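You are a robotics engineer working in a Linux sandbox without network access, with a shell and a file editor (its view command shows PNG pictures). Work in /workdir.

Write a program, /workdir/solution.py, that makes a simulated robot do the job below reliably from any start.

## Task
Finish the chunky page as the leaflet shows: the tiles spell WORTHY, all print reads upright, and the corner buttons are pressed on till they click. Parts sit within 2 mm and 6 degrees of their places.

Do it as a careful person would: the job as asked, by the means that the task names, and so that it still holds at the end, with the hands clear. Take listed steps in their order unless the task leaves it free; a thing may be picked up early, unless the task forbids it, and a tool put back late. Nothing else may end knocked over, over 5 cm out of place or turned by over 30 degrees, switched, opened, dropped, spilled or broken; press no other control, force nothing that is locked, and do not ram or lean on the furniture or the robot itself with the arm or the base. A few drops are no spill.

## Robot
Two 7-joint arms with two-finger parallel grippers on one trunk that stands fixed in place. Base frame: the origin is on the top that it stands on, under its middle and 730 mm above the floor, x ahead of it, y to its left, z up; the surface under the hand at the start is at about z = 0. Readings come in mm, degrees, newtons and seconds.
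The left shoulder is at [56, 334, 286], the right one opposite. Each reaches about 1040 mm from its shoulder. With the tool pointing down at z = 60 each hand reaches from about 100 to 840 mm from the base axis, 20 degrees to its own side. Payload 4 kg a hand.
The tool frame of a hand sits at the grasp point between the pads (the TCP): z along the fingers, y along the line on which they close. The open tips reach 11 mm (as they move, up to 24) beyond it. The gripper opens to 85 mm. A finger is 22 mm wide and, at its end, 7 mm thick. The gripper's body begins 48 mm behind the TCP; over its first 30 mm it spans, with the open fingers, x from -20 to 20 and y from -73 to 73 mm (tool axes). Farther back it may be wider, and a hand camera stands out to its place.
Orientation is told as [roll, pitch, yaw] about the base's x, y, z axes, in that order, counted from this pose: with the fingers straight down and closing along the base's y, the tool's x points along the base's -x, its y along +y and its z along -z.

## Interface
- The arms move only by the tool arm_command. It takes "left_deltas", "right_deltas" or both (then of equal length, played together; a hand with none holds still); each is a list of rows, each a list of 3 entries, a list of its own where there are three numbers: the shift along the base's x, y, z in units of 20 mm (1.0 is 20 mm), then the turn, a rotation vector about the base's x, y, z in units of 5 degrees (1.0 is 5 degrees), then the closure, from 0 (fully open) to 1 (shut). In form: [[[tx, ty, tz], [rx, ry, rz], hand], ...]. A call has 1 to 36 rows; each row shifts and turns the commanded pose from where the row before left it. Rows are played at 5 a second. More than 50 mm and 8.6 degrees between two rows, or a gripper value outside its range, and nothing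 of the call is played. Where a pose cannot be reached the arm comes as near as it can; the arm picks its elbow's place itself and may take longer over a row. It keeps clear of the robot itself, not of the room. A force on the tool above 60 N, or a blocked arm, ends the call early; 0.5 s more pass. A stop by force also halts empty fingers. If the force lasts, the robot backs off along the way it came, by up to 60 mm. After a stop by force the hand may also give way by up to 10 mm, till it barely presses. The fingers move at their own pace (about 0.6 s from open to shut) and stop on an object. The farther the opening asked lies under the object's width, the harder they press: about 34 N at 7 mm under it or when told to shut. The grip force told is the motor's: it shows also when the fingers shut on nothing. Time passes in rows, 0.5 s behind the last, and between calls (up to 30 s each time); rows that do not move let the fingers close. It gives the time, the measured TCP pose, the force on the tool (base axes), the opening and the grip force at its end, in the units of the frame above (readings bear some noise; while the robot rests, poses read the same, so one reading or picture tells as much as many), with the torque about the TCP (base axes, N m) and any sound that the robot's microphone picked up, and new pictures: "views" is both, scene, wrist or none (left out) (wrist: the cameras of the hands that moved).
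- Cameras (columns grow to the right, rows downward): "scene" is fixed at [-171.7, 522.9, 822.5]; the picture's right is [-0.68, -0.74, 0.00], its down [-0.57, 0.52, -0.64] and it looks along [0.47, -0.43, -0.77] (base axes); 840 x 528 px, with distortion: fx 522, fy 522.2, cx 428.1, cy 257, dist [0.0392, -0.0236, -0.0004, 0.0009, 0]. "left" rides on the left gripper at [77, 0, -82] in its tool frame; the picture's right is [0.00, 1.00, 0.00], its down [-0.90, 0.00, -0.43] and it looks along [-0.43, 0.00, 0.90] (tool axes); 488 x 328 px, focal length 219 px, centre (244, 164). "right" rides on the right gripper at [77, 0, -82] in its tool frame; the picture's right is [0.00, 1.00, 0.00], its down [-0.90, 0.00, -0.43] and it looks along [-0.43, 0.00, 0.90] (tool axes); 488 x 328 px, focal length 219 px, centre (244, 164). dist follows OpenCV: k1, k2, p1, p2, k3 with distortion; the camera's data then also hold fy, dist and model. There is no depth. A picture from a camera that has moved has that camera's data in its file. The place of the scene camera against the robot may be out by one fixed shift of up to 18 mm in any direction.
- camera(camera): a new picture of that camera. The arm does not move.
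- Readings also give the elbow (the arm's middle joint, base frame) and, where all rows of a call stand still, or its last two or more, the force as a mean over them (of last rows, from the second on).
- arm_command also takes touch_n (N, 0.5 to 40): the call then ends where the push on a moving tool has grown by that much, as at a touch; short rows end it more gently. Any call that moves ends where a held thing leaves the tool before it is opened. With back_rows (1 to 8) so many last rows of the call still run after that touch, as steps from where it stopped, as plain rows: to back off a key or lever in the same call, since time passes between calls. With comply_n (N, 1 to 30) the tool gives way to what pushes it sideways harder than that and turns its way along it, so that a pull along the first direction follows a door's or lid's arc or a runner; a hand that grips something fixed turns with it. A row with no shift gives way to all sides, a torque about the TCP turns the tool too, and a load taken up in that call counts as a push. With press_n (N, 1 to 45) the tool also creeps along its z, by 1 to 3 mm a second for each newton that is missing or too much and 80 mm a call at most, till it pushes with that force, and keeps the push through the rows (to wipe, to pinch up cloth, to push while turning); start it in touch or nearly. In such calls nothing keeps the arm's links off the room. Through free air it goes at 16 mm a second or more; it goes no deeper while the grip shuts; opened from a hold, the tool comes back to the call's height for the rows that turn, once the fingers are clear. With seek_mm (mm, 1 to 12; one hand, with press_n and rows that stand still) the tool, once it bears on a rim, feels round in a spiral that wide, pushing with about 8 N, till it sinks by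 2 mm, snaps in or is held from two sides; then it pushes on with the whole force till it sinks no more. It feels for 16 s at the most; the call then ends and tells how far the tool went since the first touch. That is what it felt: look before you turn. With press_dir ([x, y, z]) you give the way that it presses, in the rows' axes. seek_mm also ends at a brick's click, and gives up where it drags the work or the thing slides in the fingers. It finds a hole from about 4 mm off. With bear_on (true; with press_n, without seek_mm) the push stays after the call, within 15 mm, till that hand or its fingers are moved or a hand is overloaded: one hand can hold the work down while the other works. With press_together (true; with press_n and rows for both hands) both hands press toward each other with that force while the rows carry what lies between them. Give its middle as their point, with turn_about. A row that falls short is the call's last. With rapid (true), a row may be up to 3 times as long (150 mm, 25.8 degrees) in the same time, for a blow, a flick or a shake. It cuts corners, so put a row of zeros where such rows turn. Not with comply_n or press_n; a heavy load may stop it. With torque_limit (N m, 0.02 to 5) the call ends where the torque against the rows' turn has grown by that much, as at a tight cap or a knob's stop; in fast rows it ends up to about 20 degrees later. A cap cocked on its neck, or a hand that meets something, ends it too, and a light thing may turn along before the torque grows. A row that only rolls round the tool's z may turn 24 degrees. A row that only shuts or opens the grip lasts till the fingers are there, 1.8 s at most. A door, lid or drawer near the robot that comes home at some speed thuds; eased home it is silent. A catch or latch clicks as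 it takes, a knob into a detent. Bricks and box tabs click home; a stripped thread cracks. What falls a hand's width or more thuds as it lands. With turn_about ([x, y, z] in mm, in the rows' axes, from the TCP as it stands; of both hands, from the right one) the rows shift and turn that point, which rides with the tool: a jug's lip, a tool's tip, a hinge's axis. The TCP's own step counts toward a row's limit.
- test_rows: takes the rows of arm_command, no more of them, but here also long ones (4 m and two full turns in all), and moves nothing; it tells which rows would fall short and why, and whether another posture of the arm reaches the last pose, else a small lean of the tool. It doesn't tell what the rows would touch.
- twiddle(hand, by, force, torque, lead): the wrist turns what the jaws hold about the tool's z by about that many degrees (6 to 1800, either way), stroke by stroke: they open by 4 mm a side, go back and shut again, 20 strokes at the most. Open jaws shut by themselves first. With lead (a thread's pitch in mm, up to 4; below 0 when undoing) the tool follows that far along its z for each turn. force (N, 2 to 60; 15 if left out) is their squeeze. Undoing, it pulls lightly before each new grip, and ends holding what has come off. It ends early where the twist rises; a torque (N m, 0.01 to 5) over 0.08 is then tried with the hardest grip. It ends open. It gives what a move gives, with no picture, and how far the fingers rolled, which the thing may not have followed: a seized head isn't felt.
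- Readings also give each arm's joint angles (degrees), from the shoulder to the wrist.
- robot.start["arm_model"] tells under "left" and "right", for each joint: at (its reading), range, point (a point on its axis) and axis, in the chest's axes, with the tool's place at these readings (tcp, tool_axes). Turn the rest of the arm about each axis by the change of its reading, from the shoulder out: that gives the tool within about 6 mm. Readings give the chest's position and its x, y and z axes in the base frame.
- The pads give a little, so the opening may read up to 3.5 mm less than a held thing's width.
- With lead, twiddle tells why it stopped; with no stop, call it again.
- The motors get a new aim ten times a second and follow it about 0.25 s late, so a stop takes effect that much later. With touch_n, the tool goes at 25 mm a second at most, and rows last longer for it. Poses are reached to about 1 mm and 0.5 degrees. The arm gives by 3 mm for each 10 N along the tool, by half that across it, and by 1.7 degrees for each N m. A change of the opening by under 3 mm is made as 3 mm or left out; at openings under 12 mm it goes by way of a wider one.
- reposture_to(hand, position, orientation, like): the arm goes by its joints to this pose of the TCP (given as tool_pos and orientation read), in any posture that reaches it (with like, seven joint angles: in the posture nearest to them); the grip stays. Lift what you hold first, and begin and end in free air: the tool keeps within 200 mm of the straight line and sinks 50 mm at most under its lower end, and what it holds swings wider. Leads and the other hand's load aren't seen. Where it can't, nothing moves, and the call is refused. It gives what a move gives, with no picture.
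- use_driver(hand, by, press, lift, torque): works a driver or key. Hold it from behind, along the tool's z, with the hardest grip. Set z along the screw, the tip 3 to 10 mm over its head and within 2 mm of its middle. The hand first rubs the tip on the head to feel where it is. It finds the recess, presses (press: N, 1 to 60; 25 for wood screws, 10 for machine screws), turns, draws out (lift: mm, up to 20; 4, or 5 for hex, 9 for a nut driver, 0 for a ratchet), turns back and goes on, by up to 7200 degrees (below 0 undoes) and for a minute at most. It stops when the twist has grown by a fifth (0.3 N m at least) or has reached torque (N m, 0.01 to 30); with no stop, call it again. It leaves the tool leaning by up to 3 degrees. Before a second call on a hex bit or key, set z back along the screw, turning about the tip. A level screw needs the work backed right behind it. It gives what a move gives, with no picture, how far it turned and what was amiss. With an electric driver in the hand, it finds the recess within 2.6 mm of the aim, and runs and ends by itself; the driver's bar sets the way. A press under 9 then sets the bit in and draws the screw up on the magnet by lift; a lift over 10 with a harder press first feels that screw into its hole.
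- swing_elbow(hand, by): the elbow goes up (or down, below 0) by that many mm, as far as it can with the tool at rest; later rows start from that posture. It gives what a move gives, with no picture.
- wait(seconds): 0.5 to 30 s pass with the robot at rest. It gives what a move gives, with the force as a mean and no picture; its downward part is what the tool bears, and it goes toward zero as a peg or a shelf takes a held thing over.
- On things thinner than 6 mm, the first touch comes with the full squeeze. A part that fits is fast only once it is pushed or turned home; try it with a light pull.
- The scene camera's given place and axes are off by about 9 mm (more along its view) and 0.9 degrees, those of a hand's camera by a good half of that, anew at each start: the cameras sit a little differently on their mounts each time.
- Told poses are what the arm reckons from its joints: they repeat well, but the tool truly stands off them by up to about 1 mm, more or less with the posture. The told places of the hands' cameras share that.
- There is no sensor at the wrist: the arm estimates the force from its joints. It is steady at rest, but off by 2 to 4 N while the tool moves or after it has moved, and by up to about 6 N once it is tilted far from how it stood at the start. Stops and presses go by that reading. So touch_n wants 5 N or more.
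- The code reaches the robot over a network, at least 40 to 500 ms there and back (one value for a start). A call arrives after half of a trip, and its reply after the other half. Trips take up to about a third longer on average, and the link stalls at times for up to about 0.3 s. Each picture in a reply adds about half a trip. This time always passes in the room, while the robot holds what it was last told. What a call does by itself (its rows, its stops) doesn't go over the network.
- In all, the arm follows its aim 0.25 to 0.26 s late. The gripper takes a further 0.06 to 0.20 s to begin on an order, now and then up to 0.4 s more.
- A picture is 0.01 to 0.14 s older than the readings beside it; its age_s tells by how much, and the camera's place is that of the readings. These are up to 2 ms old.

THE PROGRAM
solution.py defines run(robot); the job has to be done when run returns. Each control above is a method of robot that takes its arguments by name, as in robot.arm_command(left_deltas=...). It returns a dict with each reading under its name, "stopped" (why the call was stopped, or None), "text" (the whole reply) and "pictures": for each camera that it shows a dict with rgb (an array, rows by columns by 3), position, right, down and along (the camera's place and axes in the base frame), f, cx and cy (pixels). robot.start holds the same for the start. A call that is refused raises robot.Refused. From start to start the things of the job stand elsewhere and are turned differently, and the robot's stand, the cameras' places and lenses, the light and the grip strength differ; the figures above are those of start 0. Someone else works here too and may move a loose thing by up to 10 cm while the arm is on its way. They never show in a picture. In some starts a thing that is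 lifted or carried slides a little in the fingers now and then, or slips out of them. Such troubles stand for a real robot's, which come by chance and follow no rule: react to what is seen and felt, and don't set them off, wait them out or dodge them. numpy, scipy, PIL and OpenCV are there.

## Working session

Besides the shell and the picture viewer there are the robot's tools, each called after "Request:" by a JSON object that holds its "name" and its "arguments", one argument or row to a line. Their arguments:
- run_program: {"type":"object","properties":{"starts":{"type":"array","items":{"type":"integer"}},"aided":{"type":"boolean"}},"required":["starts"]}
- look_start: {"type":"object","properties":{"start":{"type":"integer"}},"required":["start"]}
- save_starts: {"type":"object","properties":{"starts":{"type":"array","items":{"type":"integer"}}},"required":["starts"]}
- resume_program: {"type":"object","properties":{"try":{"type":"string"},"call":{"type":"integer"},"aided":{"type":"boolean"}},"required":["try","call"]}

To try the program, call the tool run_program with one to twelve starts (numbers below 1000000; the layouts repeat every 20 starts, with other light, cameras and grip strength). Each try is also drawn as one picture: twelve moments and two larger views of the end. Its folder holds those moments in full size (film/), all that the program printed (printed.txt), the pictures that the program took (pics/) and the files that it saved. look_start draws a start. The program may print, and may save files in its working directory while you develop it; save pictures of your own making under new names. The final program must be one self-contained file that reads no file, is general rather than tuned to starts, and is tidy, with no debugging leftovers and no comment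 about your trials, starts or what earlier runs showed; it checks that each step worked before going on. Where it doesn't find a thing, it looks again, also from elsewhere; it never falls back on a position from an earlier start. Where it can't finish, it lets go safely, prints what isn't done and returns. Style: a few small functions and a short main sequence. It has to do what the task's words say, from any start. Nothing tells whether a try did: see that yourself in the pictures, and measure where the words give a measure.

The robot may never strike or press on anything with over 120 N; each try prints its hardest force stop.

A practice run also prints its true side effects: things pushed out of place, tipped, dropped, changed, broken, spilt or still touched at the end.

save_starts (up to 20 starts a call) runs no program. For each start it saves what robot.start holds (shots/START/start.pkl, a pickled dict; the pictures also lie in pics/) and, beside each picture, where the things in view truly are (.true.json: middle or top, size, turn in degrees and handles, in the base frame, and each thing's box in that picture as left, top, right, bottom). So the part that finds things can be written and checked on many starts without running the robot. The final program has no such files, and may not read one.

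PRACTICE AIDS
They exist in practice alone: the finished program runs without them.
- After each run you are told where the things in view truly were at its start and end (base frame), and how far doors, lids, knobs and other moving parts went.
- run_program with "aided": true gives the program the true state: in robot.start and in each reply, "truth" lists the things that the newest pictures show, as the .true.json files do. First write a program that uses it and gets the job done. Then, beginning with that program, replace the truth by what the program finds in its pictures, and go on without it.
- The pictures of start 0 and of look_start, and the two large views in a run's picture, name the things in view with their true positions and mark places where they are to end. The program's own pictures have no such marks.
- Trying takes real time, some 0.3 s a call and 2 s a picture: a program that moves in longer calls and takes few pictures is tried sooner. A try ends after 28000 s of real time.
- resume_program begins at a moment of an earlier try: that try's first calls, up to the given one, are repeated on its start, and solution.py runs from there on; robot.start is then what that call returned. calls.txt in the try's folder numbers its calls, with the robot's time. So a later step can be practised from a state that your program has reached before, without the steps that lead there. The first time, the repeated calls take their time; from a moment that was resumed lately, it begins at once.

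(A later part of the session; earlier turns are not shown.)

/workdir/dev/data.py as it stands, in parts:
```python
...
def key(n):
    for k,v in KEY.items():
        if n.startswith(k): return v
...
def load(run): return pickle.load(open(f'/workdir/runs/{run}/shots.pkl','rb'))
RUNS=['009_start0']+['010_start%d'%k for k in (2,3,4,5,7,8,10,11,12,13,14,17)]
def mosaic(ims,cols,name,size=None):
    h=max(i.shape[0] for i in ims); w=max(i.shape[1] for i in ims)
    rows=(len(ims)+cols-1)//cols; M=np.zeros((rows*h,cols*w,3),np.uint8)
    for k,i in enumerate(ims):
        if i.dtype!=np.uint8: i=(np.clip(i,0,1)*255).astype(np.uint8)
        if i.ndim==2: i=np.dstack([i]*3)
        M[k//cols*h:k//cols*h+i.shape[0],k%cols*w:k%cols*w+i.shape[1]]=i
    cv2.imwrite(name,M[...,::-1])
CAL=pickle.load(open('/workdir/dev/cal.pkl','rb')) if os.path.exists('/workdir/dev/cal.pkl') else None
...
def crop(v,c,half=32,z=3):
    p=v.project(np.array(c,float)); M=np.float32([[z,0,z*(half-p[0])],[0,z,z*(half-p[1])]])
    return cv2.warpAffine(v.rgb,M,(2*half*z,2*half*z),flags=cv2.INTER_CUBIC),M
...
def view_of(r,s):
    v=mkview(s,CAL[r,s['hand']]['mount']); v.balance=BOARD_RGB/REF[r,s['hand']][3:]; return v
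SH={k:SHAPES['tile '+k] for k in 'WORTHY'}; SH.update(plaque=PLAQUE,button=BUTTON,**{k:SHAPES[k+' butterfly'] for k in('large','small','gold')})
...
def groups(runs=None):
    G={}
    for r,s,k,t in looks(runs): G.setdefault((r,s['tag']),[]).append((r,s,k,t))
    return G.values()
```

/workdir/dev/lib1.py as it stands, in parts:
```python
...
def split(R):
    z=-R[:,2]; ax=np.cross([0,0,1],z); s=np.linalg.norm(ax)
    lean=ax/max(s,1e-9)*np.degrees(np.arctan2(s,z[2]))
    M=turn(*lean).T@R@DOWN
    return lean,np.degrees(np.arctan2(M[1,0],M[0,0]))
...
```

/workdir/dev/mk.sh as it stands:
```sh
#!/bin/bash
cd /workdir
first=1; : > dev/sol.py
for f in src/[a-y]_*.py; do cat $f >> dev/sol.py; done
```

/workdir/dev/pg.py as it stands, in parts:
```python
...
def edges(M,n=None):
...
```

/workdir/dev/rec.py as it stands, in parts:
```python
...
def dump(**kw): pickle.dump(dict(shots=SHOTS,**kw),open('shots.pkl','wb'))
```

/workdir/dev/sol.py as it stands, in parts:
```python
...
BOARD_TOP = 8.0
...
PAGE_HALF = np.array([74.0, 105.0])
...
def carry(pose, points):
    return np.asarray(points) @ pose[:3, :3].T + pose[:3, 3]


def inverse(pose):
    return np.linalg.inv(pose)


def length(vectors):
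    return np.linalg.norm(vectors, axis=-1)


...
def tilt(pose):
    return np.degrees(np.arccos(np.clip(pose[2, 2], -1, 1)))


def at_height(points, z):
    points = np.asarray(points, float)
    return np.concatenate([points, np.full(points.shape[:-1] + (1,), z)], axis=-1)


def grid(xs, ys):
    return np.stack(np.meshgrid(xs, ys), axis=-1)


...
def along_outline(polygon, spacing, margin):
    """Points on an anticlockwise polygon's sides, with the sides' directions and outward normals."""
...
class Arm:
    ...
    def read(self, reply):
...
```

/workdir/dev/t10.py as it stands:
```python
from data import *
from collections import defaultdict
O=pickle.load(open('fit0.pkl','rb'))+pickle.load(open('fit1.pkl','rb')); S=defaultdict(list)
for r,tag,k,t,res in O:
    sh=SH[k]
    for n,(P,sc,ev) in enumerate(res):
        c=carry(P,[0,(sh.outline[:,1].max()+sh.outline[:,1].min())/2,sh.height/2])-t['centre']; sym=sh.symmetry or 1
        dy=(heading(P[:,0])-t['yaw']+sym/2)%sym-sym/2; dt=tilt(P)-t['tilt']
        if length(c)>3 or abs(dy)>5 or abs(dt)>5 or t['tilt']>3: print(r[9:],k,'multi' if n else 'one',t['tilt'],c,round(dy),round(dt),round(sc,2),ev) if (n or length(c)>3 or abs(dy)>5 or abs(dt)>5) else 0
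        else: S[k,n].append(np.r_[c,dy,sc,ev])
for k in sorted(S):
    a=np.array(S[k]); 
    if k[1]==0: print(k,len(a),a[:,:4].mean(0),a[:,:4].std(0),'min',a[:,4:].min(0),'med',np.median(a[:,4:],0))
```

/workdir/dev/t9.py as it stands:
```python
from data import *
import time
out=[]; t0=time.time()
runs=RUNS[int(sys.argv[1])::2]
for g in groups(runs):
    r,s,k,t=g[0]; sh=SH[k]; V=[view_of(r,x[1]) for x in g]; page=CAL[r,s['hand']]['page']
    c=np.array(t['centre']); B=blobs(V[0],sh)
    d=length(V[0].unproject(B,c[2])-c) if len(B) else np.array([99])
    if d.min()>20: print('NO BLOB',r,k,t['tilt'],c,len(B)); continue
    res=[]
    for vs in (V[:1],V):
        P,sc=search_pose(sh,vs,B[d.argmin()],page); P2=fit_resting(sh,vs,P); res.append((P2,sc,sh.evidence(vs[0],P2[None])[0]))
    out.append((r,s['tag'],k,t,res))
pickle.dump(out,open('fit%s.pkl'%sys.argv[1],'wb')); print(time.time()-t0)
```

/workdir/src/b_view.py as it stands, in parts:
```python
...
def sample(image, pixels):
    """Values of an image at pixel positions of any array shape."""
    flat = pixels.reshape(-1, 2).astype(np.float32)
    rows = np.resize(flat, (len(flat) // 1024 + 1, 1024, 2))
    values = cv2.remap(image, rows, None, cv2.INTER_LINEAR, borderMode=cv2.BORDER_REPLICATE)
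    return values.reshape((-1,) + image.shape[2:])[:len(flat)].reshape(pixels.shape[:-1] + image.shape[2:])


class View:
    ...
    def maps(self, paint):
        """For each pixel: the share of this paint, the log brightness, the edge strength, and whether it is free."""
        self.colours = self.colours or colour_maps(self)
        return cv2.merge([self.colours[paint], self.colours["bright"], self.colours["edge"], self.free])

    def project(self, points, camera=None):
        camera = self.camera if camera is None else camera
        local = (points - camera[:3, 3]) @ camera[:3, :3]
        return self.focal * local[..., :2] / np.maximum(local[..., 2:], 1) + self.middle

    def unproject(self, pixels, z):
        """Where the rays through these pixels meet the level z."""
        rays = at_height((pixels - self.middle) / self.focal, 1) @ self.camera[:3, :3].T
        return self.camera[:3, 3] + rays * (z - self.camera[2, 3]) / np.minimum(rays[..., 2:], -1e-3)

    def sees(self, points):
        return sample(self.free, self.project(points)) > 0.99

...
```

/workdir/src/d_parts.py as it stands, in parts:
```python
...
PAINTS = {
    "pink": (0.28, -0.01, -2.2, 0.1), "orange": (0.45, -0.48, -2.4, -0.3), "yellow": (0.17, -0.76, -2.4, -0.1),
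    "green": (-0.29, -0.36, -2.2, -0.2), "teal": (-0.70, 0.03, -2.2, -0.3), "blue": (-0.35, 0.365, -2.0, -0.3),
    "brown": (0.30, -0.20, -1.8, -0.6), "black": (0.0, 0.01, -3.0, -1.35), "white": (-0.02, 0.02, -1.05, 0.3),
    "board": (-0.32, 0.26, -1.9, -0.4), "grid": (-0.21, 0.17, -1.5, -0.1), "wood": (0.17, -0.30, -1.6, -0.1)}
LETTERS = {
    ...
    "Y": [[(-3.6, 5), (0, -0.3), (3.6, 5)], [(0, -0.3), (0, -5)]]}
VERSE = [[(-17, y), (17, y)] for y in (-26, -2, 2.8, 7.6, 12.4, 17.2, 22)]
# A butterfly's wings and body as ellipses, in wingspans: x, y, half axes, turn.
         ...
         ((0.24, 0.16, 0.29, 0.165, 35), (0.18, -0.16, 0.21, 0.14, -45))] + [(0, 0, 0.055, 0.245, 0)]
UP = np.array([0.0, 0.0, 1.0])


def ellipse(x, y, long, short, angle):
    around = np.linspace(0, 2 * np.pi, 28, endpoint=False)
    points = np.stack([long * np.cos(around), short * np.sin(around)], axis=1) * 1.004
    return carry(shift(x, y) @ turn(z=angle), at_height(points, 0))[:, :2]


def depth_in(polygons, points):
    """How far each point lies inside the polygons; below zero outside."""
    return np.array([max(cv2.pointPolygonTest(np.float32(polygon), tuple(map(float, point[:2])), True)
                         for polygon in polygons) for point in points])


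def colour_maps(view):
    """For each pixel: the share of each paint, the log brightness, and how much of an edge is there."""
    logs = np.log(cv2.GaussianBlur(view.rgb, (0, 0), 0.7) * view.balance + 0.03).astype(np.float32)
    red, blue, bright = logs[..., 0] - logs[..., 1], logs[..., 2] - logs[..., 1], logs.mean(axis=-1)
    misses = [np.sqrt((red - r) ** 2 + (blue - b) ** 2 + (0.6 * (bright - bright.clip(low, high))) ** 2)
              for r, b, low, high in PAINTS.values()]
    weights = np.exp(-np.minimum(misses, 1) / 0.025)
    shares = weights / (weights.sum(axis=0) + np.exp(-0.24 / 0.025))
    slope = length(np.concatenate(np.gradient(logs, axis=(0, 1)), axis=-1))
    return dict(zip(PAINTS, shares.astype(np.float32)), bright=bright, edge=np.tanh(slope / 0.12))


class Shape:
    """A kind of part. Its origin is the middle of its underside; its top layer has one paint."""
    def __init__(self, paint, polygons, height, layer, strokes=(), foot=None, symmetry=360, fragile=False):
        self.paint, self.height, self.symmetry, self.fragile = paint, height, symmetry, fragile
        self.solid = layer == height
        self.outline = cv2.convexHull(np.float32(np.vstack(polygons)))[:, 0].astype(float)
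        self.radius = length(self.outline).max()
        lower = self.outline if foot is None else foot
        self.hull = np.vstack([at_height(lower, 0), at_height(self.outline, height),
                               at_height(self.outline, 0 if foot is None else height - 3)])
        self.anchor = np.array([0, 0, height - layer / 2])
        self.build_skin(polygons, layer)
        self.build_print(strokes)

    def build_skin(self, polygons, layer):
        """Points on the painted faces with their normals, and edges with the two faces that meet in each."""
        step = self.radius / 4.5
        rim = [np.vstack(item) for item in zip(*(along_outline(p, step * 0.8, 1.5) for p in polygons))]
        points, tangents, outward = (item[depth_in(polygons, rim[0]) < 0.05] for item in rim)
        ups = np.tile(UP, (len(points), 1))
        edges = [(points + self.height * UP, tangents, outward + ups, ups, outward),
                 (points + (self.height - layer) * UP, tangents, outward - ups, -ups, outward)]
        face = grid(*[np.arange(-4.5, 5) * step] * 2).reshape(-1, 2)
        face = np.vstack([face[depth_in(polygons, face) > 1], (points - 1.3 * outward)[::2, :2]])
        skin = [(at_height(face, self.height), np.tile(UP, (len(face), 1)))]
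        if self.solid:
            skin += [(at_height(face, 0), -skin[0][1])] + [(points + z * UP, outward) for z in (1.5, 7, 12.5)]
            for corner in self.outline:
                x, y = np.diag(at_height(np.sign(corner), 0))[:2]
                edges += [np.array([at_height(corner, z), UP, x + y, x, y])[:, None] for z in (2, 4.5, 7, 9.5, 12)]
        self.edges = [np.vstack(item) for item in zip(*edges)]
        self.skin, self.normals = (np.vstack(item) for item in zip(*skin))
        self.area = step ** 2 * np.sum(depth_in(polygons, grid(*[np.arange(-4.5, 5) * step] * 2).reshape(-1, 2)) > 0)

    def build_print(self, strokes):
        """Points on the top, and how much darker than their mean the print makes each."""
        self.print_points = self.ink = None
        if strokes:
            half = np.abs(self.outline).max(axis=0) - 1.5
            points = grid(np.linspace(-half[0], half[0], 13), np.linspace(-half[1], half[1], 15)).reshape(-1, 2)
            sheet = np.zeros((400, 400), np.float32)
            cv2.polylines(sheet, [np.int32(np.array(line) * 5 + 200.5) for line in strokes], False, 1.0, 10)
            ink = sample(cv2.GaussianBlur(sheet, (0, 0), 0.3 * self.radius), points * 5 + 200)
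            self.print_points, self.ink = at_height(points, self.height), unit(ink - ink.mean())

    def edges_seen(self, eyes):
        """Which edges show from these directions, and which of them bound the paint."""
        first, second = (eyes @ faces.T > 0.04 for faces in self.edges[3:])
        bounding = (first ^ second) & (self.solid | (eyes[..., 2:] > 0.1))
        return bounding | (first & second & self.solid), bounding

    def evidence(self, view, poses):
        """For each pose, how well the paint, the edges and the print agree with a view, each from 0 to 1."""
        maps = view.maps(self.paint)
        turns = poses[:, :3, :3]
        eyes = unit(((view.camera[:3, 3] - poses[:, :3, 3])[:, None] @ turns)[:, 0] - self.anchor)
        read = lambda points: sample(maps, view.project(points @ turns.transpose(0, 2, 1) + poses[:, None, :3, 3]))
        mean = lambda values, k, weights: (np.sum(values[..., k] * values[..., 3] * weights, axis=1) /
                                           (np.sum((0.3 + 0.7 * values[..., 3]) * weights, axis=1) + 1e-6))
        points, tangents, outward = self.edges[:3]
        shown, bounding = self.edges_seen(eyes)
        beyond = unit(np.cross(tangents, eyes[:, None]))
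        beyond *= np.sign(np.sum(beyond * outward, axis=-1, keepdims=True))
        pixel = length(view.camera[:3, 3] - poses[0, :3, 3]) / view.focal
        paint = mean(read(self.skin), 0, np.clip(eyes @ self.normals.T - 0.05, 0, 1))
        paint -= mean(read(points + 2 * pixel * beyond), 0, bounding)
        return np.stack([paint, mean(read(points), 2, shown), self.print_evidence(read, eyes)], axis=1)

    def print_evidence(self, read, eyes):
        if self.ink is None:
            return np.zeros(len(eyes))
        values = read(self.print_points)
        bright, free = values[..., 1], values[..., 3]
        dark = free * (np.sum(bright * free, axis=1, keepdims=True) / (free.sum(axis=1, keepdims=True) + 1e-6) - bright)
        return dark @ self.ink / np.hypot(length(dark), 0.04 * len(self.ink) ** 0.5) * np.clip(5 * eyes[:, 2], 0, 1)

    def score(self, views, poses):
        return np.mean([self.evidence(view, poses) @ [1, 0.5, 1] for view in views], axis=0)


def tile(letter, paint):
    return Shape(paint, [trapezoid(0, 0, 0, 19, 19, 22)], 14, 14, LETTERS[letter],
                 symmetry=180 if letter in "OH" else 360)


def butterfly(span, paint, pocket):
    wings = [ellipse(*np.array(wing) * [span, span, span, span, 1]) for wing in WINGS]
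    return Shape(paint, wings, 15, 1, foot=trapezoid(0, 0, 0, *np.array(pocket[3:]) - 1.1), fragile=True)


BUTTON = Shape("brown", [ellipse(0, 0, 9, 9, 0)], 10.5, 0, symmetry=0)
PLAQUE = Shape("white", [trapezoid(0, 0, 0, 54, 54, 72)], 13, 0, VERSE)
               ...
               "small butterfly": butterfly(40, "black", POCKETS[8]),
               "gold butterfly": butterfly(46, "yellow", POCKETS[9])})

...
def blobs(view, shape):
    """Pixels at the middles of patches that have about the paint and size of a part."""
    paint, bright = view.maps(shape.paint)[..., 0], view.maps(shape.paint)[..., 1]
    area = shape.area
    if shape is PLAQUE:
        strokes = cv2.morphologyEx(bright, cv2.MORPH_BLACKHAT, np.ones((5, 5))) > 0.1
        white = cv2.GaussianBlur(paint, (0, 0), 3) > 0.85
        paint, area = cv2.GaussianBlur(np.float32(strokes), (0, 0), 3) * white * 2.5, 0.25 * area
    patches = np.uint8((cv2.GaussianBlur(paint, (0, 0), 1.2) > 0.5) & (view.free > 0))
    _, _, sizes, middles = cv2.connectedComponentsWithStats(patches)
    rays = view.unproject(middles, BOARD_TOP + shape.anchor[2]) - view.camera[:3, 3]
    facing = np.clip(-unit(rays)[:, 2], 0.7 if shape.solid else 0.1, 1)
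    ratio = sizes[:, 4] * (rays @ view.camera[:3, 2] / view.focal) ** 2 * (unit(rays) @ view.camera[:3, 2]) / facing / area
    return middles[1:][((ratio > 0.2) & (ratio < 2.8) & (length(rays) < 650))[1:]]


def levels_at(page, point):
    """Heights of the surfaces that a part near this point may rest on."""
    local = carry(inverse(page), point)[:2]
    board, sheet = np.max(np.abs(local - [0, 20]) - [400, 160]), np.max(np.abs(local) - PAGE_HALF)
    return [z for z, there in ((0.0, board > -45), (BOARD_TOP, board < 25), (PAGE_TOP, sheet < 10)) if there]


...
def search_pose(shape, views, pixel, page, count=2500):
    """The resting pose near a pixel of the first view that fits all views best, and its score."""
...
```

View /workdir/dev/a.png

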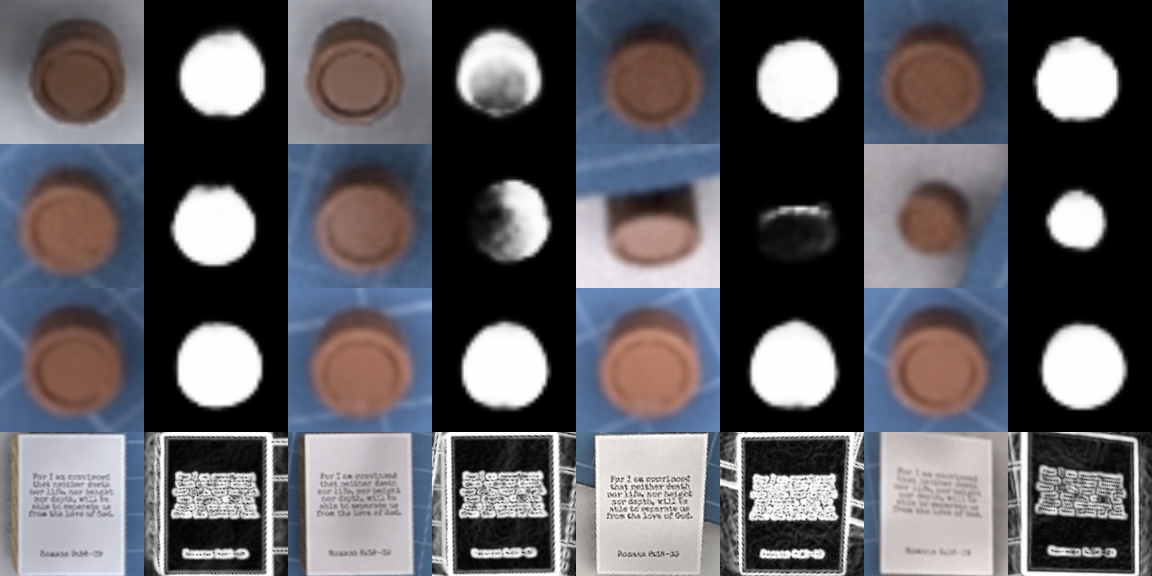

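```bash
cd /workdir; python - <<'E'
s=open('src/d_parts.py').read()
def rep(a,b):
    global s
    assert a in s,a
    s=s.replace(a,b)
rep('''"wood": (0.17, -0.30, -1.6, -0.1)}''','''"wood": (0.15, -0.33, -1.6, -0.1),
    "sheen": (0.19, -0.06, -2.2, -0.2)}''')
rep('''    return dict(zip(PAINTS, shares.astype(np.float32)), bright=bright, edge=np.tanh(slope / 0.12))''',
'''    maps = dict(zip(PAINTS, shares.astype(np.float32)), dark=-bright, edge=np.tanh(slope / 0.12))
    return dict(maps, glossy=maps["brown"] + maps["sheen"] + maps["pink"])''')
rep('the log brightness, and how much','how dark it is, and how much')
rep('''            for corner in self.outline:
                x, y = np.diag(at_height(np.sign(corner), 0))[:2]
                edges += [np.array([at_height(corner, z), UP, x + y, x, y])[:, None] for z in (2, 4.5, 7, 9.5, 12)]
''','''            sides = along_outline(polygons[0], np.inf, 0)[2]
            edges += [(at_height(polygons[0], z), np.tile(UP, (len(sides), 1)), sides + np.roll(sides, 1, axis=0),
                       sides, np.roll(sides, 1, axis=0)) for z in np.linspace(2, self.height - 2, 4)]
''')
rep('''[(points + z * UP, outward) for z in (1.5, 7, 12.5)]''','''[(points + z * UP, outward)
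                                                           for z in np.linspace(1.5, self.height - 1.5, 3)]''')
rep('''        return bounding | (first & second & self.solid), bounding''','''        sharp = np.sum(self.edges[3] * self.edges[4], axis=1) < 0.5
        return bounding | (first & second & sharp & self.solid), bounding''')
rep('''half = np.abs(self.outline).max(axis=0) - 1.5''','''half = 0.85 * np.abs(self.outline).max(axis=0)''')
rep('''            sheet = np.zeros''','''            points = points[depth_in([self.outline], points) > 0.8]
            sheet = np.zeros''')
rep('''        bright, free = values[..., 1], values[..., 3]
        dark = free * (np.sum(bright * free, axis=1, keepdims=True) / (free.sum(axis=1, keepdims=True) + 1e-6) - bright)
''','''        dark, free = values[..., 2 if self is PLAQUE else 1], values[..., 3]
        dark = free * (dark - np.sum(dark * free, axis=1, keepdims=True) / (free.sum(axis=1, keepdims=True) + 1e-6))
''')
rep('''        return np.mean([self.evidence(view, poses) @ [1, 0.5, 1] for view in views], axis=0)''',
'''        weights = [0.15, 0.8, 1.5] if self is PLAQUE else [1, 0.5, 1]
        return np.mean([self.evidence(view, poses) @ weights for view in views], axis=0)''')
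rep('''BUTTON = Shape("brown", [ellipse(0, 0, 9, 9, 0)], 10.5, 0, symmetry=0)''',
'''BUTTON = Shape("glossy", [ellipse(0, 0, 9, 9, 0)], 10.5, 10.5, [ellipse(0, 0, 6.3, 6.3, 0)], symmetry=0)''')
rep('''paint, bright = view''','''paint, dark = view''')
rep('''cv2.morphologyEx(bright, cv2.MORPH_BLACKHAT''','''cv2.morphologyEx(dark, cv2.MORPH_TOPHAT''')
rep('board > -45','board > -22'); rep('board < 25','board < 22')
open('src/d_parts.py','w').write(s)
s=open('src/b_view.py').read()
rep('self.colours["bright"]','self.colours["dark"]'); rep('the log brightness,','the darkness,')
open('src/b_view.py','w').write(s)
E
dev/mk.sh; cd dev; sed -i 's/if length(c)>3 or abs(dy)>5 or abs(dt)>5 or t\[.tilt.\]>3: print/if n==0 and -9<c[2]<-6.5 and abs(dy)<5 and abs(dt)<5: S["lvl",2].append(r)\n        elif length(c)>3 or abs(dy)>5 or abs(dt)>5 or t["tilt"]>3: print/' t10.py; echo 'print(len(S["lvl",2]))' >> t10.py
export OMP_NUM_THREADS=1 OPENBLAS_NUM_THREADS=1; python t9.py 0 & python t9.py 1; wait; python t10.py
```

```text
55.983681440353394
66.23894023895264
0 W multi 33 [ 0.18  0.08 -0.38] 1 0 2.16 [0.85 0.87 0.93]
0 gold one 40 [-5.13  3.06  7.26] -80 25 0.94 [1. 0. 0.]
0 gold multi 40 [ 0.01 -0.2  -0.28] 0 -1 0.96 [0.46 0.96 0.  ]
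3 plaque multi 10 [-0.01  0.51 -0.81] 0 0 1.75 [0.33 0.98 0.65]
3 gold one 47 [-2.35  2.11  4.31] 6 4 1.02 [0.5  0.86 0.  ]
3 gold multi 47 [ 0.26  0.74 -0.34] 0 -2 1.17 [0.61 0.98 0.  ]
8 H one 90 [ 0.09  0.27 -0.72] -48 0 1.74 [0.79 0.98 0.46]
8 H multi 90 [ 0.15  0.07 -0.55] -4 0 1.58 [0.78 0.98 0.  ]
11 plaque one 13 [0.14 1.2  3.13] 0 -10 1.59 [0.4  0.86 0.58]
11 plaque multi 13 [0.01 0.14 0.28] 0 0 1.66 [0.38 0.98 0.64]
17 small multi 43 [-1.11 -0.59 -0.7 ] 0 0 1.15 [0.84 0.99 0.  ]
17 gold multi 52 [-0.65 -0.61 -0.24] -1 -1 1.0 [0.63 0.97 0.  ]
2 H one 38 [-0.83 -0.49 -1.03] -5 1 2.25 [0.87 0.83 0.92]
2 H multi 38 [ 0.17 -0.29 -0.4 ] -1 0 2.14 [0.89 0.86 0.88]
4 H multi 36 [ 0.24 -0.15  0.32] 0 0 2.2 [0.96 0.89 0.93]
7 plaque one 0 [-1.23 -2.01 -4.48] -1 5 1.66 [0.89 0.93 0.63]
7 plaque multi 0 [ 7.55  7.63 16.86] -90 28 1.33 [0.68 0.81 0.35]
7 button one 0 [ 5.4  -1.32  2.7 ] 0 18 1.44 [0.67 0.85 0.33]
7 button multi 0 [-1.8  -0.48  4.  ] 0 90 1.29 [0.65 0.64 0.13]
10 W multi 34 [0.58 0.12 0.49] 0 1 2.11 [0.85 0.92 0.91]
12 T one 34 [ 14.49 -11.61   9.52] 120 90 1.67 [0.63 0.79 0.52]
12 T multi 34 [0.15 0.62 0.55] 0 0 2.02 [0.92 0.96 0.25]
12 plaque one 11 [-10.63  -1.53   0.43] 177 -11 1.68 [0.37 0.66 0.71]
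12 plaque multi 11 [-9.36 -2.19  2.02] 180 2 1.6 [0.45 0.69 0.58]
14 T multi 26 [0.06 0.87 0.19] -1 0 2.24 [0.97 0.82 0.93]
14 button one 0 [-1.99  0.81  5.09] 0 44 1.72 [0.87 0.89 0.38]
('H', 0) 8 [-0.21  0.2  -0.16  0.45] [0.57 0.39 0.06 0.16] min [2.12 0.72 0.89 0.9 ] med [2.32 0.9  0.92 0.93]
('O', 0) 12 [-0.18  0.08 -0.22  0.33] [0.49 0.51 0.03 0.6 ] min [2.14 0.69 0.96 0.91] med [2.26 0.84 0.99 0.92]
('R', 0) 10 [-0.25  0.23 -0.19  0.59] [0.4  0.33 0.04 0.76] min [2.07 0.64 0.96 0.91] med [2.21 0.79 0.99 0.92]
('T', 0) 10 [-0.07 -0.01 -0.15  0.32] [0.37 0.45 0.07 0.62] min [2.25 0.92 0.83 0.9 ] med [2.33 0.94 0.93 0.91]
('W', 0) 9 [ 0.05  0.34 -0.19  0.02] [0.39 0.29 0.08 0.56] min [2.03 0.62 0.85 0.89] med [2.15 0.79 0.93 0.9 ]
('Y', 0) 10 [-0.25  0.08 -0.21  0.22] [0.4  0.22 0.04 0.73] min [1.98 0.58 0.81 0.91] med [2.11 0.74 0.91 0.92]
('button', 0) 42 [ 0.07  0.06  0.04 -0.07] [0.62 0.54 0.06 0.28] min [1.59 0.85 0.83 0.11] med [1.91 0.93 0.94 0.49]
('gold', 0) 7 [ 0.39 -0.15 -0.61 -0.24] [0.55 0.28 0.17 1.  ] min [0.99 0.5  0.95 0.  ] med [1.07 0.57 0.98 0.  ]
('large', 0) 13 [ 0.15 -0.03 -0.59 -0.14] [0.53 0.54 0.14 0.64] min [1.16 0.58 0.94 0.  ] med [1.27 0.7  0.96 0.  ]
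('plaque', 0) 9 [-0.24  0.04 -0.89  0.36] [0.36 0.46 0.06 0.53] min [1.83 0.6  0.98 0.6 ] med [1.9  0.89 1.   0.65]
('small', 0) 12 [ 0.11  0.03 -0.65 -0.14] [0.29 0.55 0.13 0.76] min [0.95 0.46 0.88 0.  ] med [1.28 0.73 0.96 0.  ]
19
```

```bash
cd /workdir; python - <<'E'
s=open('src/d_parts.py').read()
def rep(a,b):
    global s
    assert a in s,a
    s=s.replace(a,b)
rep('''        self.anchor = np.array([0, 0, height - layer / 2])''','''        self.anchor = np.array([0, 10 if strokes is VERSE else 0, height - layer / 2])''')
rep('''        return np.stack([paint, mean(read(points), 2, shown), self.print_evidence(read, eyes)], axis=1)''',
'''        evidence = np.stack([paint, mean(read(points), 2, shown), self.print_evidence(read, eyes)], axis=1)
        return evidence * (1 if self.solid else np.clip(4 * eyes[:, 2:] - 0.4, 0, 1))''')
open('src/d_parts.py','w').write(s)
E
dev/mk.sh; cd dev; cat > t12.py <<'E'
from data import *
import time
out=[]
for r in RUNS[int(sys.argv[1])::2]:
    D=load(r); S=[s for s in D['shots'] if s['tag'] in('survey','page')]; V=[view_of(r,s) for s in S]; page=CAL[r,'right']['page']
    T={(t['name'],tuple(t['centre'])):t for s in S for t in s['truth'] if key(t['name']) and 'tin' not in t['name'] and 'reel' not in t['name']}
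    for k,sh in SH.items():
        tr=[np.array(t['centre']) for t in T.values() if key(t['name'])==k]
        for i,v in enumerate(V):
            for px in blobs(v,sh):
                p=v.unproject(px,BOARD_TOP+sh.anchor[2]); l=carry(inverse(page),p)
                if (np.abs(l[:2])<PAGE_HALF+3).all() or l[1]>235 or abs(l[0])>530 or p[0]<-20: continue
                P,sc=search_pose(sh,[v],px,page,300)
                out.append((r,k,i,p,sc,length(p-v.camera[:3,3]),min([length((carry(P,[0,0,sh.height/2])-c)[:2]) for c in tr]),int(np.argmin([length((p-c)[:2]) for c in tr]))))
        for j,c in enumerate(tr): out.append((r,k,-1,c,0,0,0,j))
pickle.dump(out,open('sv%s.pkl'%sys.argv[1],'wb'))
E
cat > t13.py <<'E'
from data import *
O=pickle.load(open('sv0.pkl','rb'))+pickle.load(open('sv1.pkl','rb'))
for k in SH:
    best=[];false=[]
    for o in O:
        if o[1]!=k: continue
        if o[2]==-1:
            m=[x[4] for x in O if x[:2]==o[:2] and x[2]>=0 and x[6]<20 and x[7]==o[7]]
            best.append((round(float(max(m+[0])),2),len(m),o[0][9:],[int(a) for a in o[3][:2]]))
        elif o[6]>=20: false.append((round(float(o[4]),2),o[0][9:],[int(a) for a in o[3][:2]]))
    print(k,'true',sorted(best)[:3],'\n    false',len(false),sorted(false)[::-1][:4])
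E
export OMP_NUM_THREADS=1 OPENBLAS_NUM_THREADS=1; time (python t12.py 0 & python t12.py 1; wait); python t13.py;  python t9.py 0 & python t9.py 1; wait; python t10.py | grep -E "plaque|gold|button"
```

```text
W true [(1.36, 2, '8', [181, 257]), (1.6, 2, '11', [309, 254]), (1.73, 3, '13', [178, 283])] 
    false 0 []
O true [(2.01, 2, '5', [408, 150]), (2.03, 2, '8', [354, 132]), (2.08, 3, '13', [407, 235])] 
    false 1 [(1.35, '5', [406, 148])]
R true [(2.01, 3, '12', [333, 389]), (2.02, 3, '4', [340, 447]), (2.06, 3, '3', [316, 372])] 
    false 26 [(1.5, '10', [490, -212]), (1.43, '12', [396, -152]), (1.42, '13', [473, -219]), (1.4, '4', [381, -263])]
T true [(2.02, 2, '11', [57, 139]), (2.05, 2, '2', [133, 123]), (2.16, 4, '12', [140, 272])] 
    false 1 [(1.22, '3', [162, 128])]
H true [(1.68, 2, '8', [177, -27]), (1.85, 3, '2', [294, 337]), (2.07, 4, '4', [190, 121])] 
    false 0 []
Y true [(1.47, 3, '0', [396, 423]), (1.54, 3, '10', [381, 465]), (1.83, 3, '14', [358, 496])] 
    false 0 []
plaque true [(0.0, 0, '11', [335, 336]), (0.0, 0, '13', [411, 426]), (0.0, 0, '2', [318, 159])] 
    false 137 [(1.42, '10', [560, -112]), (1.41, '5', [487, 36]), (1.39, '3', [392, -377]), (1.39, '11', [559, -258])]
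button true [(1.59, 3, '7', [323, -386]), (1.64, 3, '0', [271, -321]), (1.65, 3, '5', [360, -360])] 
    false 315 [(1.71, '3', [185, 193]), (1.7, '12', [166, 343]), (1.69, '11', [307, 258]), (1.67, '2', [203, 322])]
large true [(0.9, 2, '12', [323, -89]), (0.91, 2, '14', [366, -84]), (1.03, 4, '5', [385, -152])] 
    false 42 [(0.99, '12', [15, -2]), (0.88, '13', [506, -29]), (0.87, '2', [149, 54]), (0.85, '17', [460, -77])]
small true [(0.0, 0, '17', [527, -302]), (0.87, 1, '8', [418, -336]), (0.88, 2, '2', [316, -448])] 
    false 135 [(1.05, '7', [295, -472]), (1.04, '5', [385, -149]), (1.04, '2', [326, -221]), (1.04, '14', [364, -83])]
gold true [(0.0, 0, '0', [348, -380]), (0.0, 0, '14', [371, -236]), (0.0, 0, '17', [328, -381])] 
    false 36 [(0.97, '7', [388, 222]), (0.93, '8', [436, 293]), (0.91, '17', [500, 344]), (0.9, '2', [394, 304])]
60.519827127456665
71.20764327049255
0 gold multi 40 [ 0.01 -0.21 -0.27] 0 -1 0.96 [0.46 0.96 0.  ]
3 plaque one 10 [  0.02 -11.39  -0.15] -180 0 1.67 [0.22 0.69 0.6 ]
3 plaque multi 10 [-0.01  0.51 -0.76] 0 0 1.76 [0.34 0.98 0.65]
3 gold multi 47 [ 0.26  0.73 -0.31] 0 -2 1.17 [0.61 0.98 0.  ]
11 plaque one 13 [-0.25  0.46  1.7 ] -1 -13 1.56 [0.37 0.73 0.6 ]
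11 plaque multi 13 [0.02 0.14 0.27] 0 0 1.55 [0.38 0.98 0.64]
17 gold multi 52 [-0.65 -0.6  -0.29] -1 -1 0.77 [0.63 0.97 0.  ]
7 button one 0 [ 5.4  -1.32  2.7 ] 0 18 1.44 [0.67 0.85 0.33]
7 button multi 0 [-1.8  -0.48  4.  ] 0 90 1.29 [0.65 0.64 0.13]
12 plaque multi 11 [-11.2   -2.61   3.17] 180 4 1.62 [0.37 0.66 0.68]
14 button one 0 [-1.99  0.81  5.09] 0 44 1.72 [0.87 0.89 0.38]
('button', 0) 42 [ 0.07  0.06  0.04 -0.07] [0.62 0.54 0.06 0.28] min [1.59 0.85 0.83 0.11] med [1.91 0.93 0.94 0.49]
('gold', 0) 7 [ 0.38 -0.15 -0.6  -0.23] [0.56 0.28 0.18 1.02] min [0.99 0.5  0.95 0.  ] med [1.07 0.57 0.97 0.  ]
('plaque', 0) 10 [-0.31  0.02 -0.88  0.31] [0.39 0.44 0.06 0.52] min [1.83 0.6  0.98 0.6 ] med [1.9  0.9  1.   0.65]
real	1m35.117s
user	3m3.044s
sys	0m0.485s
```

```bash
cd /workdir/dev; cat > t14.py <<'E'
from data import *
O=pickle.load(open('fit0.pkl','rb'))+pickle.load(open('fit1.pkl','rb')); F={(o[0],o[1]):o for o in O}
acc={}
for g in groups():
    r,s,k,t=g[0]
    if k in('plaque','large','gold','button','W','R') and t['tilt']<2 and (r,s['tag']) in F:
        P=F[r,s['tag']][4][1][0]; sh=SH[k]; R=sh.radius*(0.85 if k=='plaque' else 1.05)
        if tilt(P)>3: continue
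        for x in g:
            v=view_of(r,x[1]); px=v.project(carry(P,at_height(grid(np.linspace(-R,R,300),np.linspace(R,-R,300)),sh.height)))
            acc.setdefault(k,[]).append(sample(v.rgb*v.balance.astype(np.float32),px))
ims=[np.mean(a,0) for a in acc.values()]
pl=np.mean(acc['plaque'],0).mean(-1); R=PLAQUE.radius*.85; vs=np.linspace(R,-R,300); prof=pl[:,110:190].mean(1)
print([round(vs[i],1) for i in range(15,285) if prof[i]==prof[i-5:i+6].min() and prof[i]<np.percentile(prof,80)-0.04])
for r,k,h in (('010_start14','gold','right'),('010_start13','plaque','left'),('010_start17','small','right')):
    D=load(r); s=[s for s in D['shots'] if s['tag']=='survey' and s['hand']==h][2]; v=view_of(r,s)
    t=[t for t in s['truth'] if key(t['name'])==k]; c=t[0]['centre'] if t else (527,-302,9)
    a,M=crop(v,c,37,4); ims+=[a,cv2.warpAffine(np.dstack([v.maps(SH[k].paint)[...,0],v.colours['wood'],v.colours['edge']]),M,(296,296))]
mosaic(ims,4,'a.png')
E
python t14.py
```

```text
[np.float64(13.7), np.float64(10.9), np.float64(6.3), np.float64(2.4), np.float64(-0.6), np.float64(-5.0), np.float64(-24.9)]
```

View /workdir/dev/a.png

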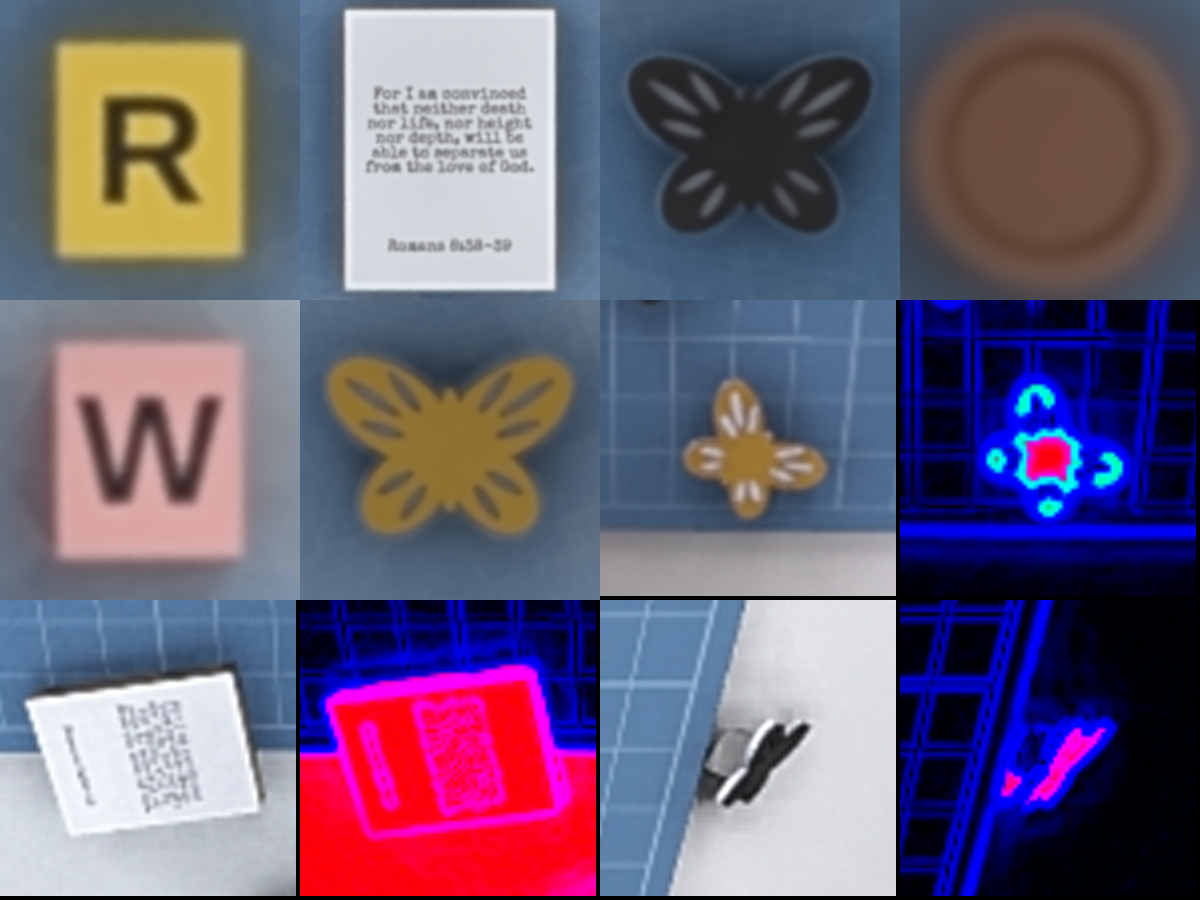

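```bash
cd /workdir; cat > dev/ed.py <<'E'
class Ed:
    def __init__(s,f): s.f='/workdir/src/'+f; s.s=open(s.f).read()
    def rep(s,a,b):
        assert s.s.count(a)>=1,('MISSING',a); assert s.s.count(a)==1,('MULTI',a)
        s.s=s.s.replace(a,b); open(s.f,'w').write(s.s); return s
    def between(s,a,b,new):
        i=s.s.index(a); j=s.s.index(b,i+1) if b else len(s.s); s.s=s.s[:i]+new+s.s[j:]; open(s.f,'w').write(s.s); return s
E
cd dev; python - <<'E'
from ed import Ed
e=Ed('d_parts.py')
e.rep('''VERSE = [[(-17, y), (17, y)] for y in (-26, -2, 2.8, 7.6, 12.4, 17.2, 22)]''','''VERSE = [[(-20, y), (20, y)] for y in (14.3, 10.5, 6.6, 2.7, -1.1, -5)] + [[(-15, -24.3), (15, -24.3), (-15, -25.5)]]''')
e.rep('[0, 10 if strokes','[0, 4.6 if strokes')
e.rep('''glossy=maps["brown"] + maps["sheen"] + maps["pink"])''','''glossy=maps["brown"] + maps["sheen"] + maps["pink"], gold=maps["yellow"] + maps["wood"])''')
e.rep('butterfly(46, "yellow"','butterfly(46, "gold"')
e.between('    paint, dark = view','    _, _, sizes','''    paint, _, edge, _ = cv2.split(view.maps(shape.paint))
    patches, area = cv2.GaussianBlur(paint, (0, 0), 1.2) > (0.4 if shape.fragile else 0.5), shape.area
    if shape is PLAQUE:
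        text = (cv2.GaussianBlur(edge, (0, 0), 1.5) > 0.33) & (cv2.erode(paint, np.ones((3, 3))) > 0.5)
        patches, area = cv2.morphologyEx(np.uint8(text), cv2.MORPH_OPEN, np.ones((7, 7))) > 0, 0.3 * area
    patches = np.uint8(patches & (view.free > 0))
''')
e.rep('(ratio > 0.2)','(ratio > (0.1 if shape.fragile else 0.2))')
e.rep('''        face = np.vstack([face[depth_in(polygons, face) > 1], (points - 1.3 * outward)[::2, :2]])''','''        face = np.vstack([face[depth_in(polygons, face) > 1], (points - 1.2 * outward)[::2, :2]])''')
E
./mk.sh; export OMP_NUM_THREADS=1 OPENBLAS_NUM_THREADS=1; sed -i 's/for k,sh in SH.items():/for k,sh in [(k,SH[k]) for k in sys.argv[2:]]:/' t12.py; sed -i 's/^for k in SH:/for k in sorted({o[1] for o in O}):/' t13.py;  (python t12.py 0 plaque gold small large & python t12.py 1 plaque gold small large; wait); python t13.py;  python t9.py 0 & python t9.py 1; wait; python t10.py | grep -E "plaque|gold"
```

```text
gold true [(0.79, 1, '17', [328, -381]), (1.04, 2, '3', [393, -385]), (1.07, 2, '0', [348, -380])] 
    false 230 [(0.99, '3', [315, 367]), (0.92, '17', [501, 345]), (0.91, '7', [389, 223]), (0.91, '2', [391, 302])]
large true [(0.87, 3, '14', [366, -84]), (0.91, 2, '12', [323, -89]), (0.98, 4, '4', [383, -96])] 
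    false 133 [(0.93, '12', [14, -2]), (0.86, '2', [149, 54]), (0.85, '12', [314, -126]), (0.84, '12', [365, 275])]
plaque true [(1.24, 3, '11', [335, 336]), (1.83, 2, '3', [332, 440]), (1.86, 3, '7', [323, 366])] 
    false 457 [(1.57, '2', [291, -539]), (1.52, '0', [356, -372]), (1.5, '2', [288, -555]), (1.49, '17', [511, 10])]
small true [(0.81, 1, '17', [527, -302]), (0.84, 3, '7', [346, -288]), (0.86, 3, '2', [316, -448])] 
    false 222 [(1.07, '7', [295, -472]), (1.03, '5', [385, -149]), (1.03, '14', [364, -83]), (1.03, '12', [295, -371])]
58.0535683631897
67.83376240730286
0 gold multi 40 [ 0.02 -0.18 -0.24] 0 -1 1.21 [0.79 0.96 0.  ]
3 plaque multi 10 [-0.01  0.51 -0.76] 0 0 2.12 [0.34 0.98 0.88]
3 gold multi 47 [ 0.34  0.74 -0.28] 0 -2 1.28 [0.85 0.98 0.  ]
11 plaque multi 13 [0.01 0.14 0.27] 0 0 2.01 [0.38 0.98 0.83]
17 gold multi 52 [-0.63 -0.61 -0.53] -1 -1 0.98 [0.83 0.97 0.  ]
12 plaque multi 11 [0.38 1.02 0.39] 0 0 2.04 [0.47 0.94 0.9 ]
('gold', 0) 10 [ 0.17 -0.04 -0.6  -0.18] [0.62 0.29 0.12 0.9 ] min [1.27 0.79 0.91 0.  ] med [1.32 0.81 0.97 0.  ]
('plaque', 0) 10 [-0.31  0.02 -0.88  0.31] [0.39 0.44 0.07 0.52] min [2.18 0.6  0.98 0.83] med [2.28 0.9  1.   0.89]
```

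```bash
cd /workdir; cat >> src/d_parts.py <<'E'
def in_work_area(page, point):
    """Whether a loose part may lie here: off the page, before the leaflet and not under the robot."""
    x, y = carry(inverse(page), point)[:2]
    return (abs(x) < 530 and (y < 185 or y < 250 and abs(x) > 190) and point[0] > -20 and length(point[:2]) > 55
            and np.any(np.abs([x, y]) > PAGE_HALF - 5))


def candidates(shape, views, page, where=in_work_area):
    """Poses at which the views show something like this part, the likeliest first."""
    spots = [(view.unproject(pixel, BOARD_TOP + shape.anchor[2]), view, pixel)
             for view in views for pixel in blobs(view, shape)]
    found, tried = [], []
    for point, view, pixel in sorted(spots, key=lambda spot: length(spot[0] - spot[1].camera[:3, 3])):
        if where(page, point) and all(length(point - other) > shape.radius for other in tried):
            tried.append(point)
            others = [other for other in views if other is not view and other.sees(point + 12 * CROSS).all()]
            others.sort(key=lambda other: length(point - other.camera[:3, 3]))
            found.append(search_pose(shape, [view] + others[:2], pixel, page, 300))
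    return sorted(found, key=lambda item: -item[1])


E
python - <<'E'
import sys; sys.path.insert(0,'/workdir/dev')
from ed import Ed
e=Ed('d_parts.py')
e.rep('''UP = np.array([0.0, 0.0, 1.0])
''','''UP = np.array([0.0, 0.0, 1.0])
CROSS = np.array([(1, 0, 0), (-1, 0, 0), (0, 1, 0), (0, -1, 0)])
''')
E
cd dev; ./mk.sh; cat > t15.py <<'E'
from data import *
import time
out=[]
for r in RUNS[int(sys.argv[1])::2]:
    D=load(r); S=[s for s in D['shots'] if s['tag'] in('survey','page')]; V=[view_of(r,s) for s in S]; page=CAL[r,'right']['page']
    truth=lambda S,k:list({tuple(t['centre']):np.array(t['centre']) for s in S for t in s['truth'] if key(t['name'])==k and 'tin' not in t['name'] and 'reel' not in t['name']}.values())
    for k,sh in SH.items():
        tr=truth(S,k); t0=time.time()
        C=[(round(float(sc),2),min([length((carry(P,[0,0,sh.height/2])-c)[:2]) for c in tr])<12,[int(a) for a in P[:2,3]]) for P,sc in candidates(sh,V,page)]
        out.append(('sv',r,k,C,len(tr),time.time()-t0))
    for s in [s for s in D['shots'] if s['tag'].startswith('look')][::2]:
        v=view_of(r,s)
        for k in('plaque','large','small','gold','button','R','W','Y'):
            sh=SH[k]; tr=truth([s],k)
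            for P,sc in candidates(sh,[v],page,lambda pg,p:in_work_area(pg,p) and length(p-v.camera[:3,3])<215 and all(length((p-c)[:2])>20 for c in tr)):
                near=min(s['truth'],key=lambda t:length(np.array(t['centre'][:2])-P[:2,3]))
                out.append(('cl',r,k,round(float(sc),2),[int(a) for a in P[:2,3]],near['name'][:10] if length(np.array(near['centre'][:2])-P[:2,3])<30 else '',int(tilt(P))))
pickle.dump(out,open('sv%s.pkl'%sys.argv[1],'wb'))
E
cat > t16.py <<'E'
from data import *
O=pickle.load(open('sv0.pkl','rb'))+pickle.load(open('sv1.pkl','rb'))
for k in SH:
    A=[o for o in O if o[0]=='sv' and o[2]==k]
    print(k,'time',round(np.mean([o[5] for o in A]),1),'min true',sorted(c[0] for o in A for c in o[3] if c[1])[:2],'max false',sorted(c[0] for o in A for c in o[3] if not c[1])[-2:])
    for o in A:
        if k!='button' and not(o[3] and o[3][0][1]) or k=='button' and sum(c[1] for c in o[3][:5])<4: print('   ',o[1],[(a,int(b),c) for a,b,c in o[3][:3]])
    print('    close false',sorted([(o[3],o[1][9:],o[5] or o[4],o[6]) for o in O if o[0]=='cl' and o[2]==k],key=lambda x:-x[0])[:5])
E
export OMP_NUM_THREADS=1 OPENBLAS_NUM_THREADS=1; time (python t15.py 0 & python t15.py 1; wait); python t16.py
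```

```text
W time 0.5 min true [1.15, 1.33] max false [0.72]
    010_start12 [(0.72, 0, [160, 330])]
    close false []
O time 0.3 min true [1.09, 1.24] max false []
    close false []
R time 0.6 min true [1.63, 1.81] max false [1.27, 1.32]
    close false [(1.4, '11', 'gold chunk', 74), (1.38, '7', 'gold chunk', 65), (1.36, '12', 'gold chunk', 55), (1.34, '4', 'gold chunk', 54), (1.3, '0', 'gold chunk', 75)]
T time 0.4 min true [1.17, 1.36] max false []
    close false []
H time 0.3 min true [1.21, 1.37] max false []
    close false []
Y time 0.4 min true [0.98, 1.24] max false []
    close false []
plaque time 3.0 min true [1.56, 1.74] max false [1.43, 1.49]
    010_start11 [(1.34, 0, [325, 313]), (1.16, 0, [65, 4]), (1.15, 0, [533, 126])]
    close false [(1.49, '3', [196, 76], 15), (1.45, '0', 'pink lette', 57), (1.44, '10', [166, 138], 41), (1.43, '0', [207, 66], 26), (1.43, '7', [318, 66], 0)]
button time 7.7 min true [0.84, 1.03] max false [1.48, 1.49]
    010_start10 [(1.64, 1, [253, -93]), (1.53, 1, [299, -239]), (1.52, 1, [357, -240])]
    close false [(1.52, '7', 'pink lette', 56), (1.41, '11', 'pink lette', 34), (1.38, '12', 'pink lette', 54), (1.27, '3', 'pink lette', 90), (1.26, '8', 'pink lette', 55)]
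large time 2.3 min true [0.6, 0.6] max false [0.77, 0.77]
    010_start2 [(0.77, 0, [143, -67]), (0.6, 1, [326, -211]), (0.53, 0, [324, -446])]
    010_start12 [(0.66, 0, [422, -216]), (0.65, 1, [325, -79]), (0.54, 0, [316, -107])]
    010_start14 [(0.63, 0, [112, 120]), (0.63, 1, [367, -84]), (0.49, 0, [340, -156])]
    close false [(0.92, '3', 'small chun', 37), (0.92, '2', 'small chun', 40), (0.9, '12', 'small chun', 46), (0.86, '3', 'small chun', 41), (0.86, '11', 'small chun', 32)]
small time 3.2 min true [0.63, 0.68] max false [0.81, 0.86]
    010_start3 [(0.86, 0, [433, 144]), (0.84, 1, [389, -316]), (0.64, 0, [433, 164])]
    010_start5 [(0.81, 0, [382, -149]), (0.69, 1, [273, -358]), (0.59, 0, [305, -477])]
    010_start8 [(0.73, 0, [449, -192]), (0.69, 1, [405, -337]), (0.57, 0, [360, -530])]
    010_start11 [(0.78, 0, [488, -194]), (0.76, 1, [369, -405]), (0.57, 0, [347, -526])]
    010_start7 [(0.66, 0, [424, -30]), (0.63, 1, [353, -299]), (0.61, 0, [460, -30])]
    010_start10 [(0.79, 0, [487, 3]), (0.73, 1, [392, -160]), (0.59, 0, [351, -377])]
    010_start14 [(0.77, 0, [116, 133]), (0.68, 1, [342, -160]), (0.68, 0, [367, -91])]
    close false [(0.98, '2', 'large chun', 57), (0.94, '4', 'large chun', 69), (0.91, '13', 'large chun', 52), (0.91, '4', 'large chun', 5), (0.88, '8', 'large chun', 16)]
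gold time 2.3 min true [0.44, 0.53] max false [0.75, 0.76]
    009_start0 [(0.66, 0, [362, 311]), (0.54, 0, [331, 119]), (0.54, 0, [333, -43])]
    010_start3 [(0.76, 0, [305, 370]), (0.57, 0, [236, 34]), (0.55, 0, [333, -43])]
    010_start17 [(0.75, 0, [502, 335]), (0.58, 0, [332, -44]), (0.57, 0, [330, 95])]
    close false [(0.89, '10', 'yellow let', 71), (0.86, '17', [330, 123], 36), (0.86, '7', 'yellow let', 74), (0.86, '12', 'yellow let', 37), (0.85, '2', [317, -163], 40)]
real	2m54.913s
user	5m40.028s
sys	0m0.599s
```

```bash
cd /workdir/dev; cat > t17.py <<'E'
from data import *
ims=[]
for r,k,c in (('010_start2','large',(326,-221,16)),('010_start8','small',(418,-336,16)),('009_start0','gold',(348,-380,10)),('010_start12','W',(169,344,15)),('010_start11','plaque',(335,336,13))):
    D=load(r); n=0
    for s in D['shots']:
        if s['tag'] not in('survey',): continue
        v=view_of(r,s); p=v.project(np.array(c,float))
        if 0<p[0]<488 and 0<p[1]<328 and n<3 and length(c-v.camera[:3,3])<500:
            n+=1; a,M=crop(v,c,36,2); m=cv2.warpAffine(v.maps(SH[k].paint)[...,[0,2,3]]*np.float32([1,.6,.3]),M,(144,144))
            for b in blobs(v,SH[k]): cv2.circle(m,tuple(np.int32(M@np.r_[b,1])),3,(1,1,1),-1)
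            ims+=[a,m]
    ims+=[np.zeros((144,144,3))]*(6-2*n)
mosaic(ims,6,'a.png')
E
python t17.py
```

```text
(no output)
```

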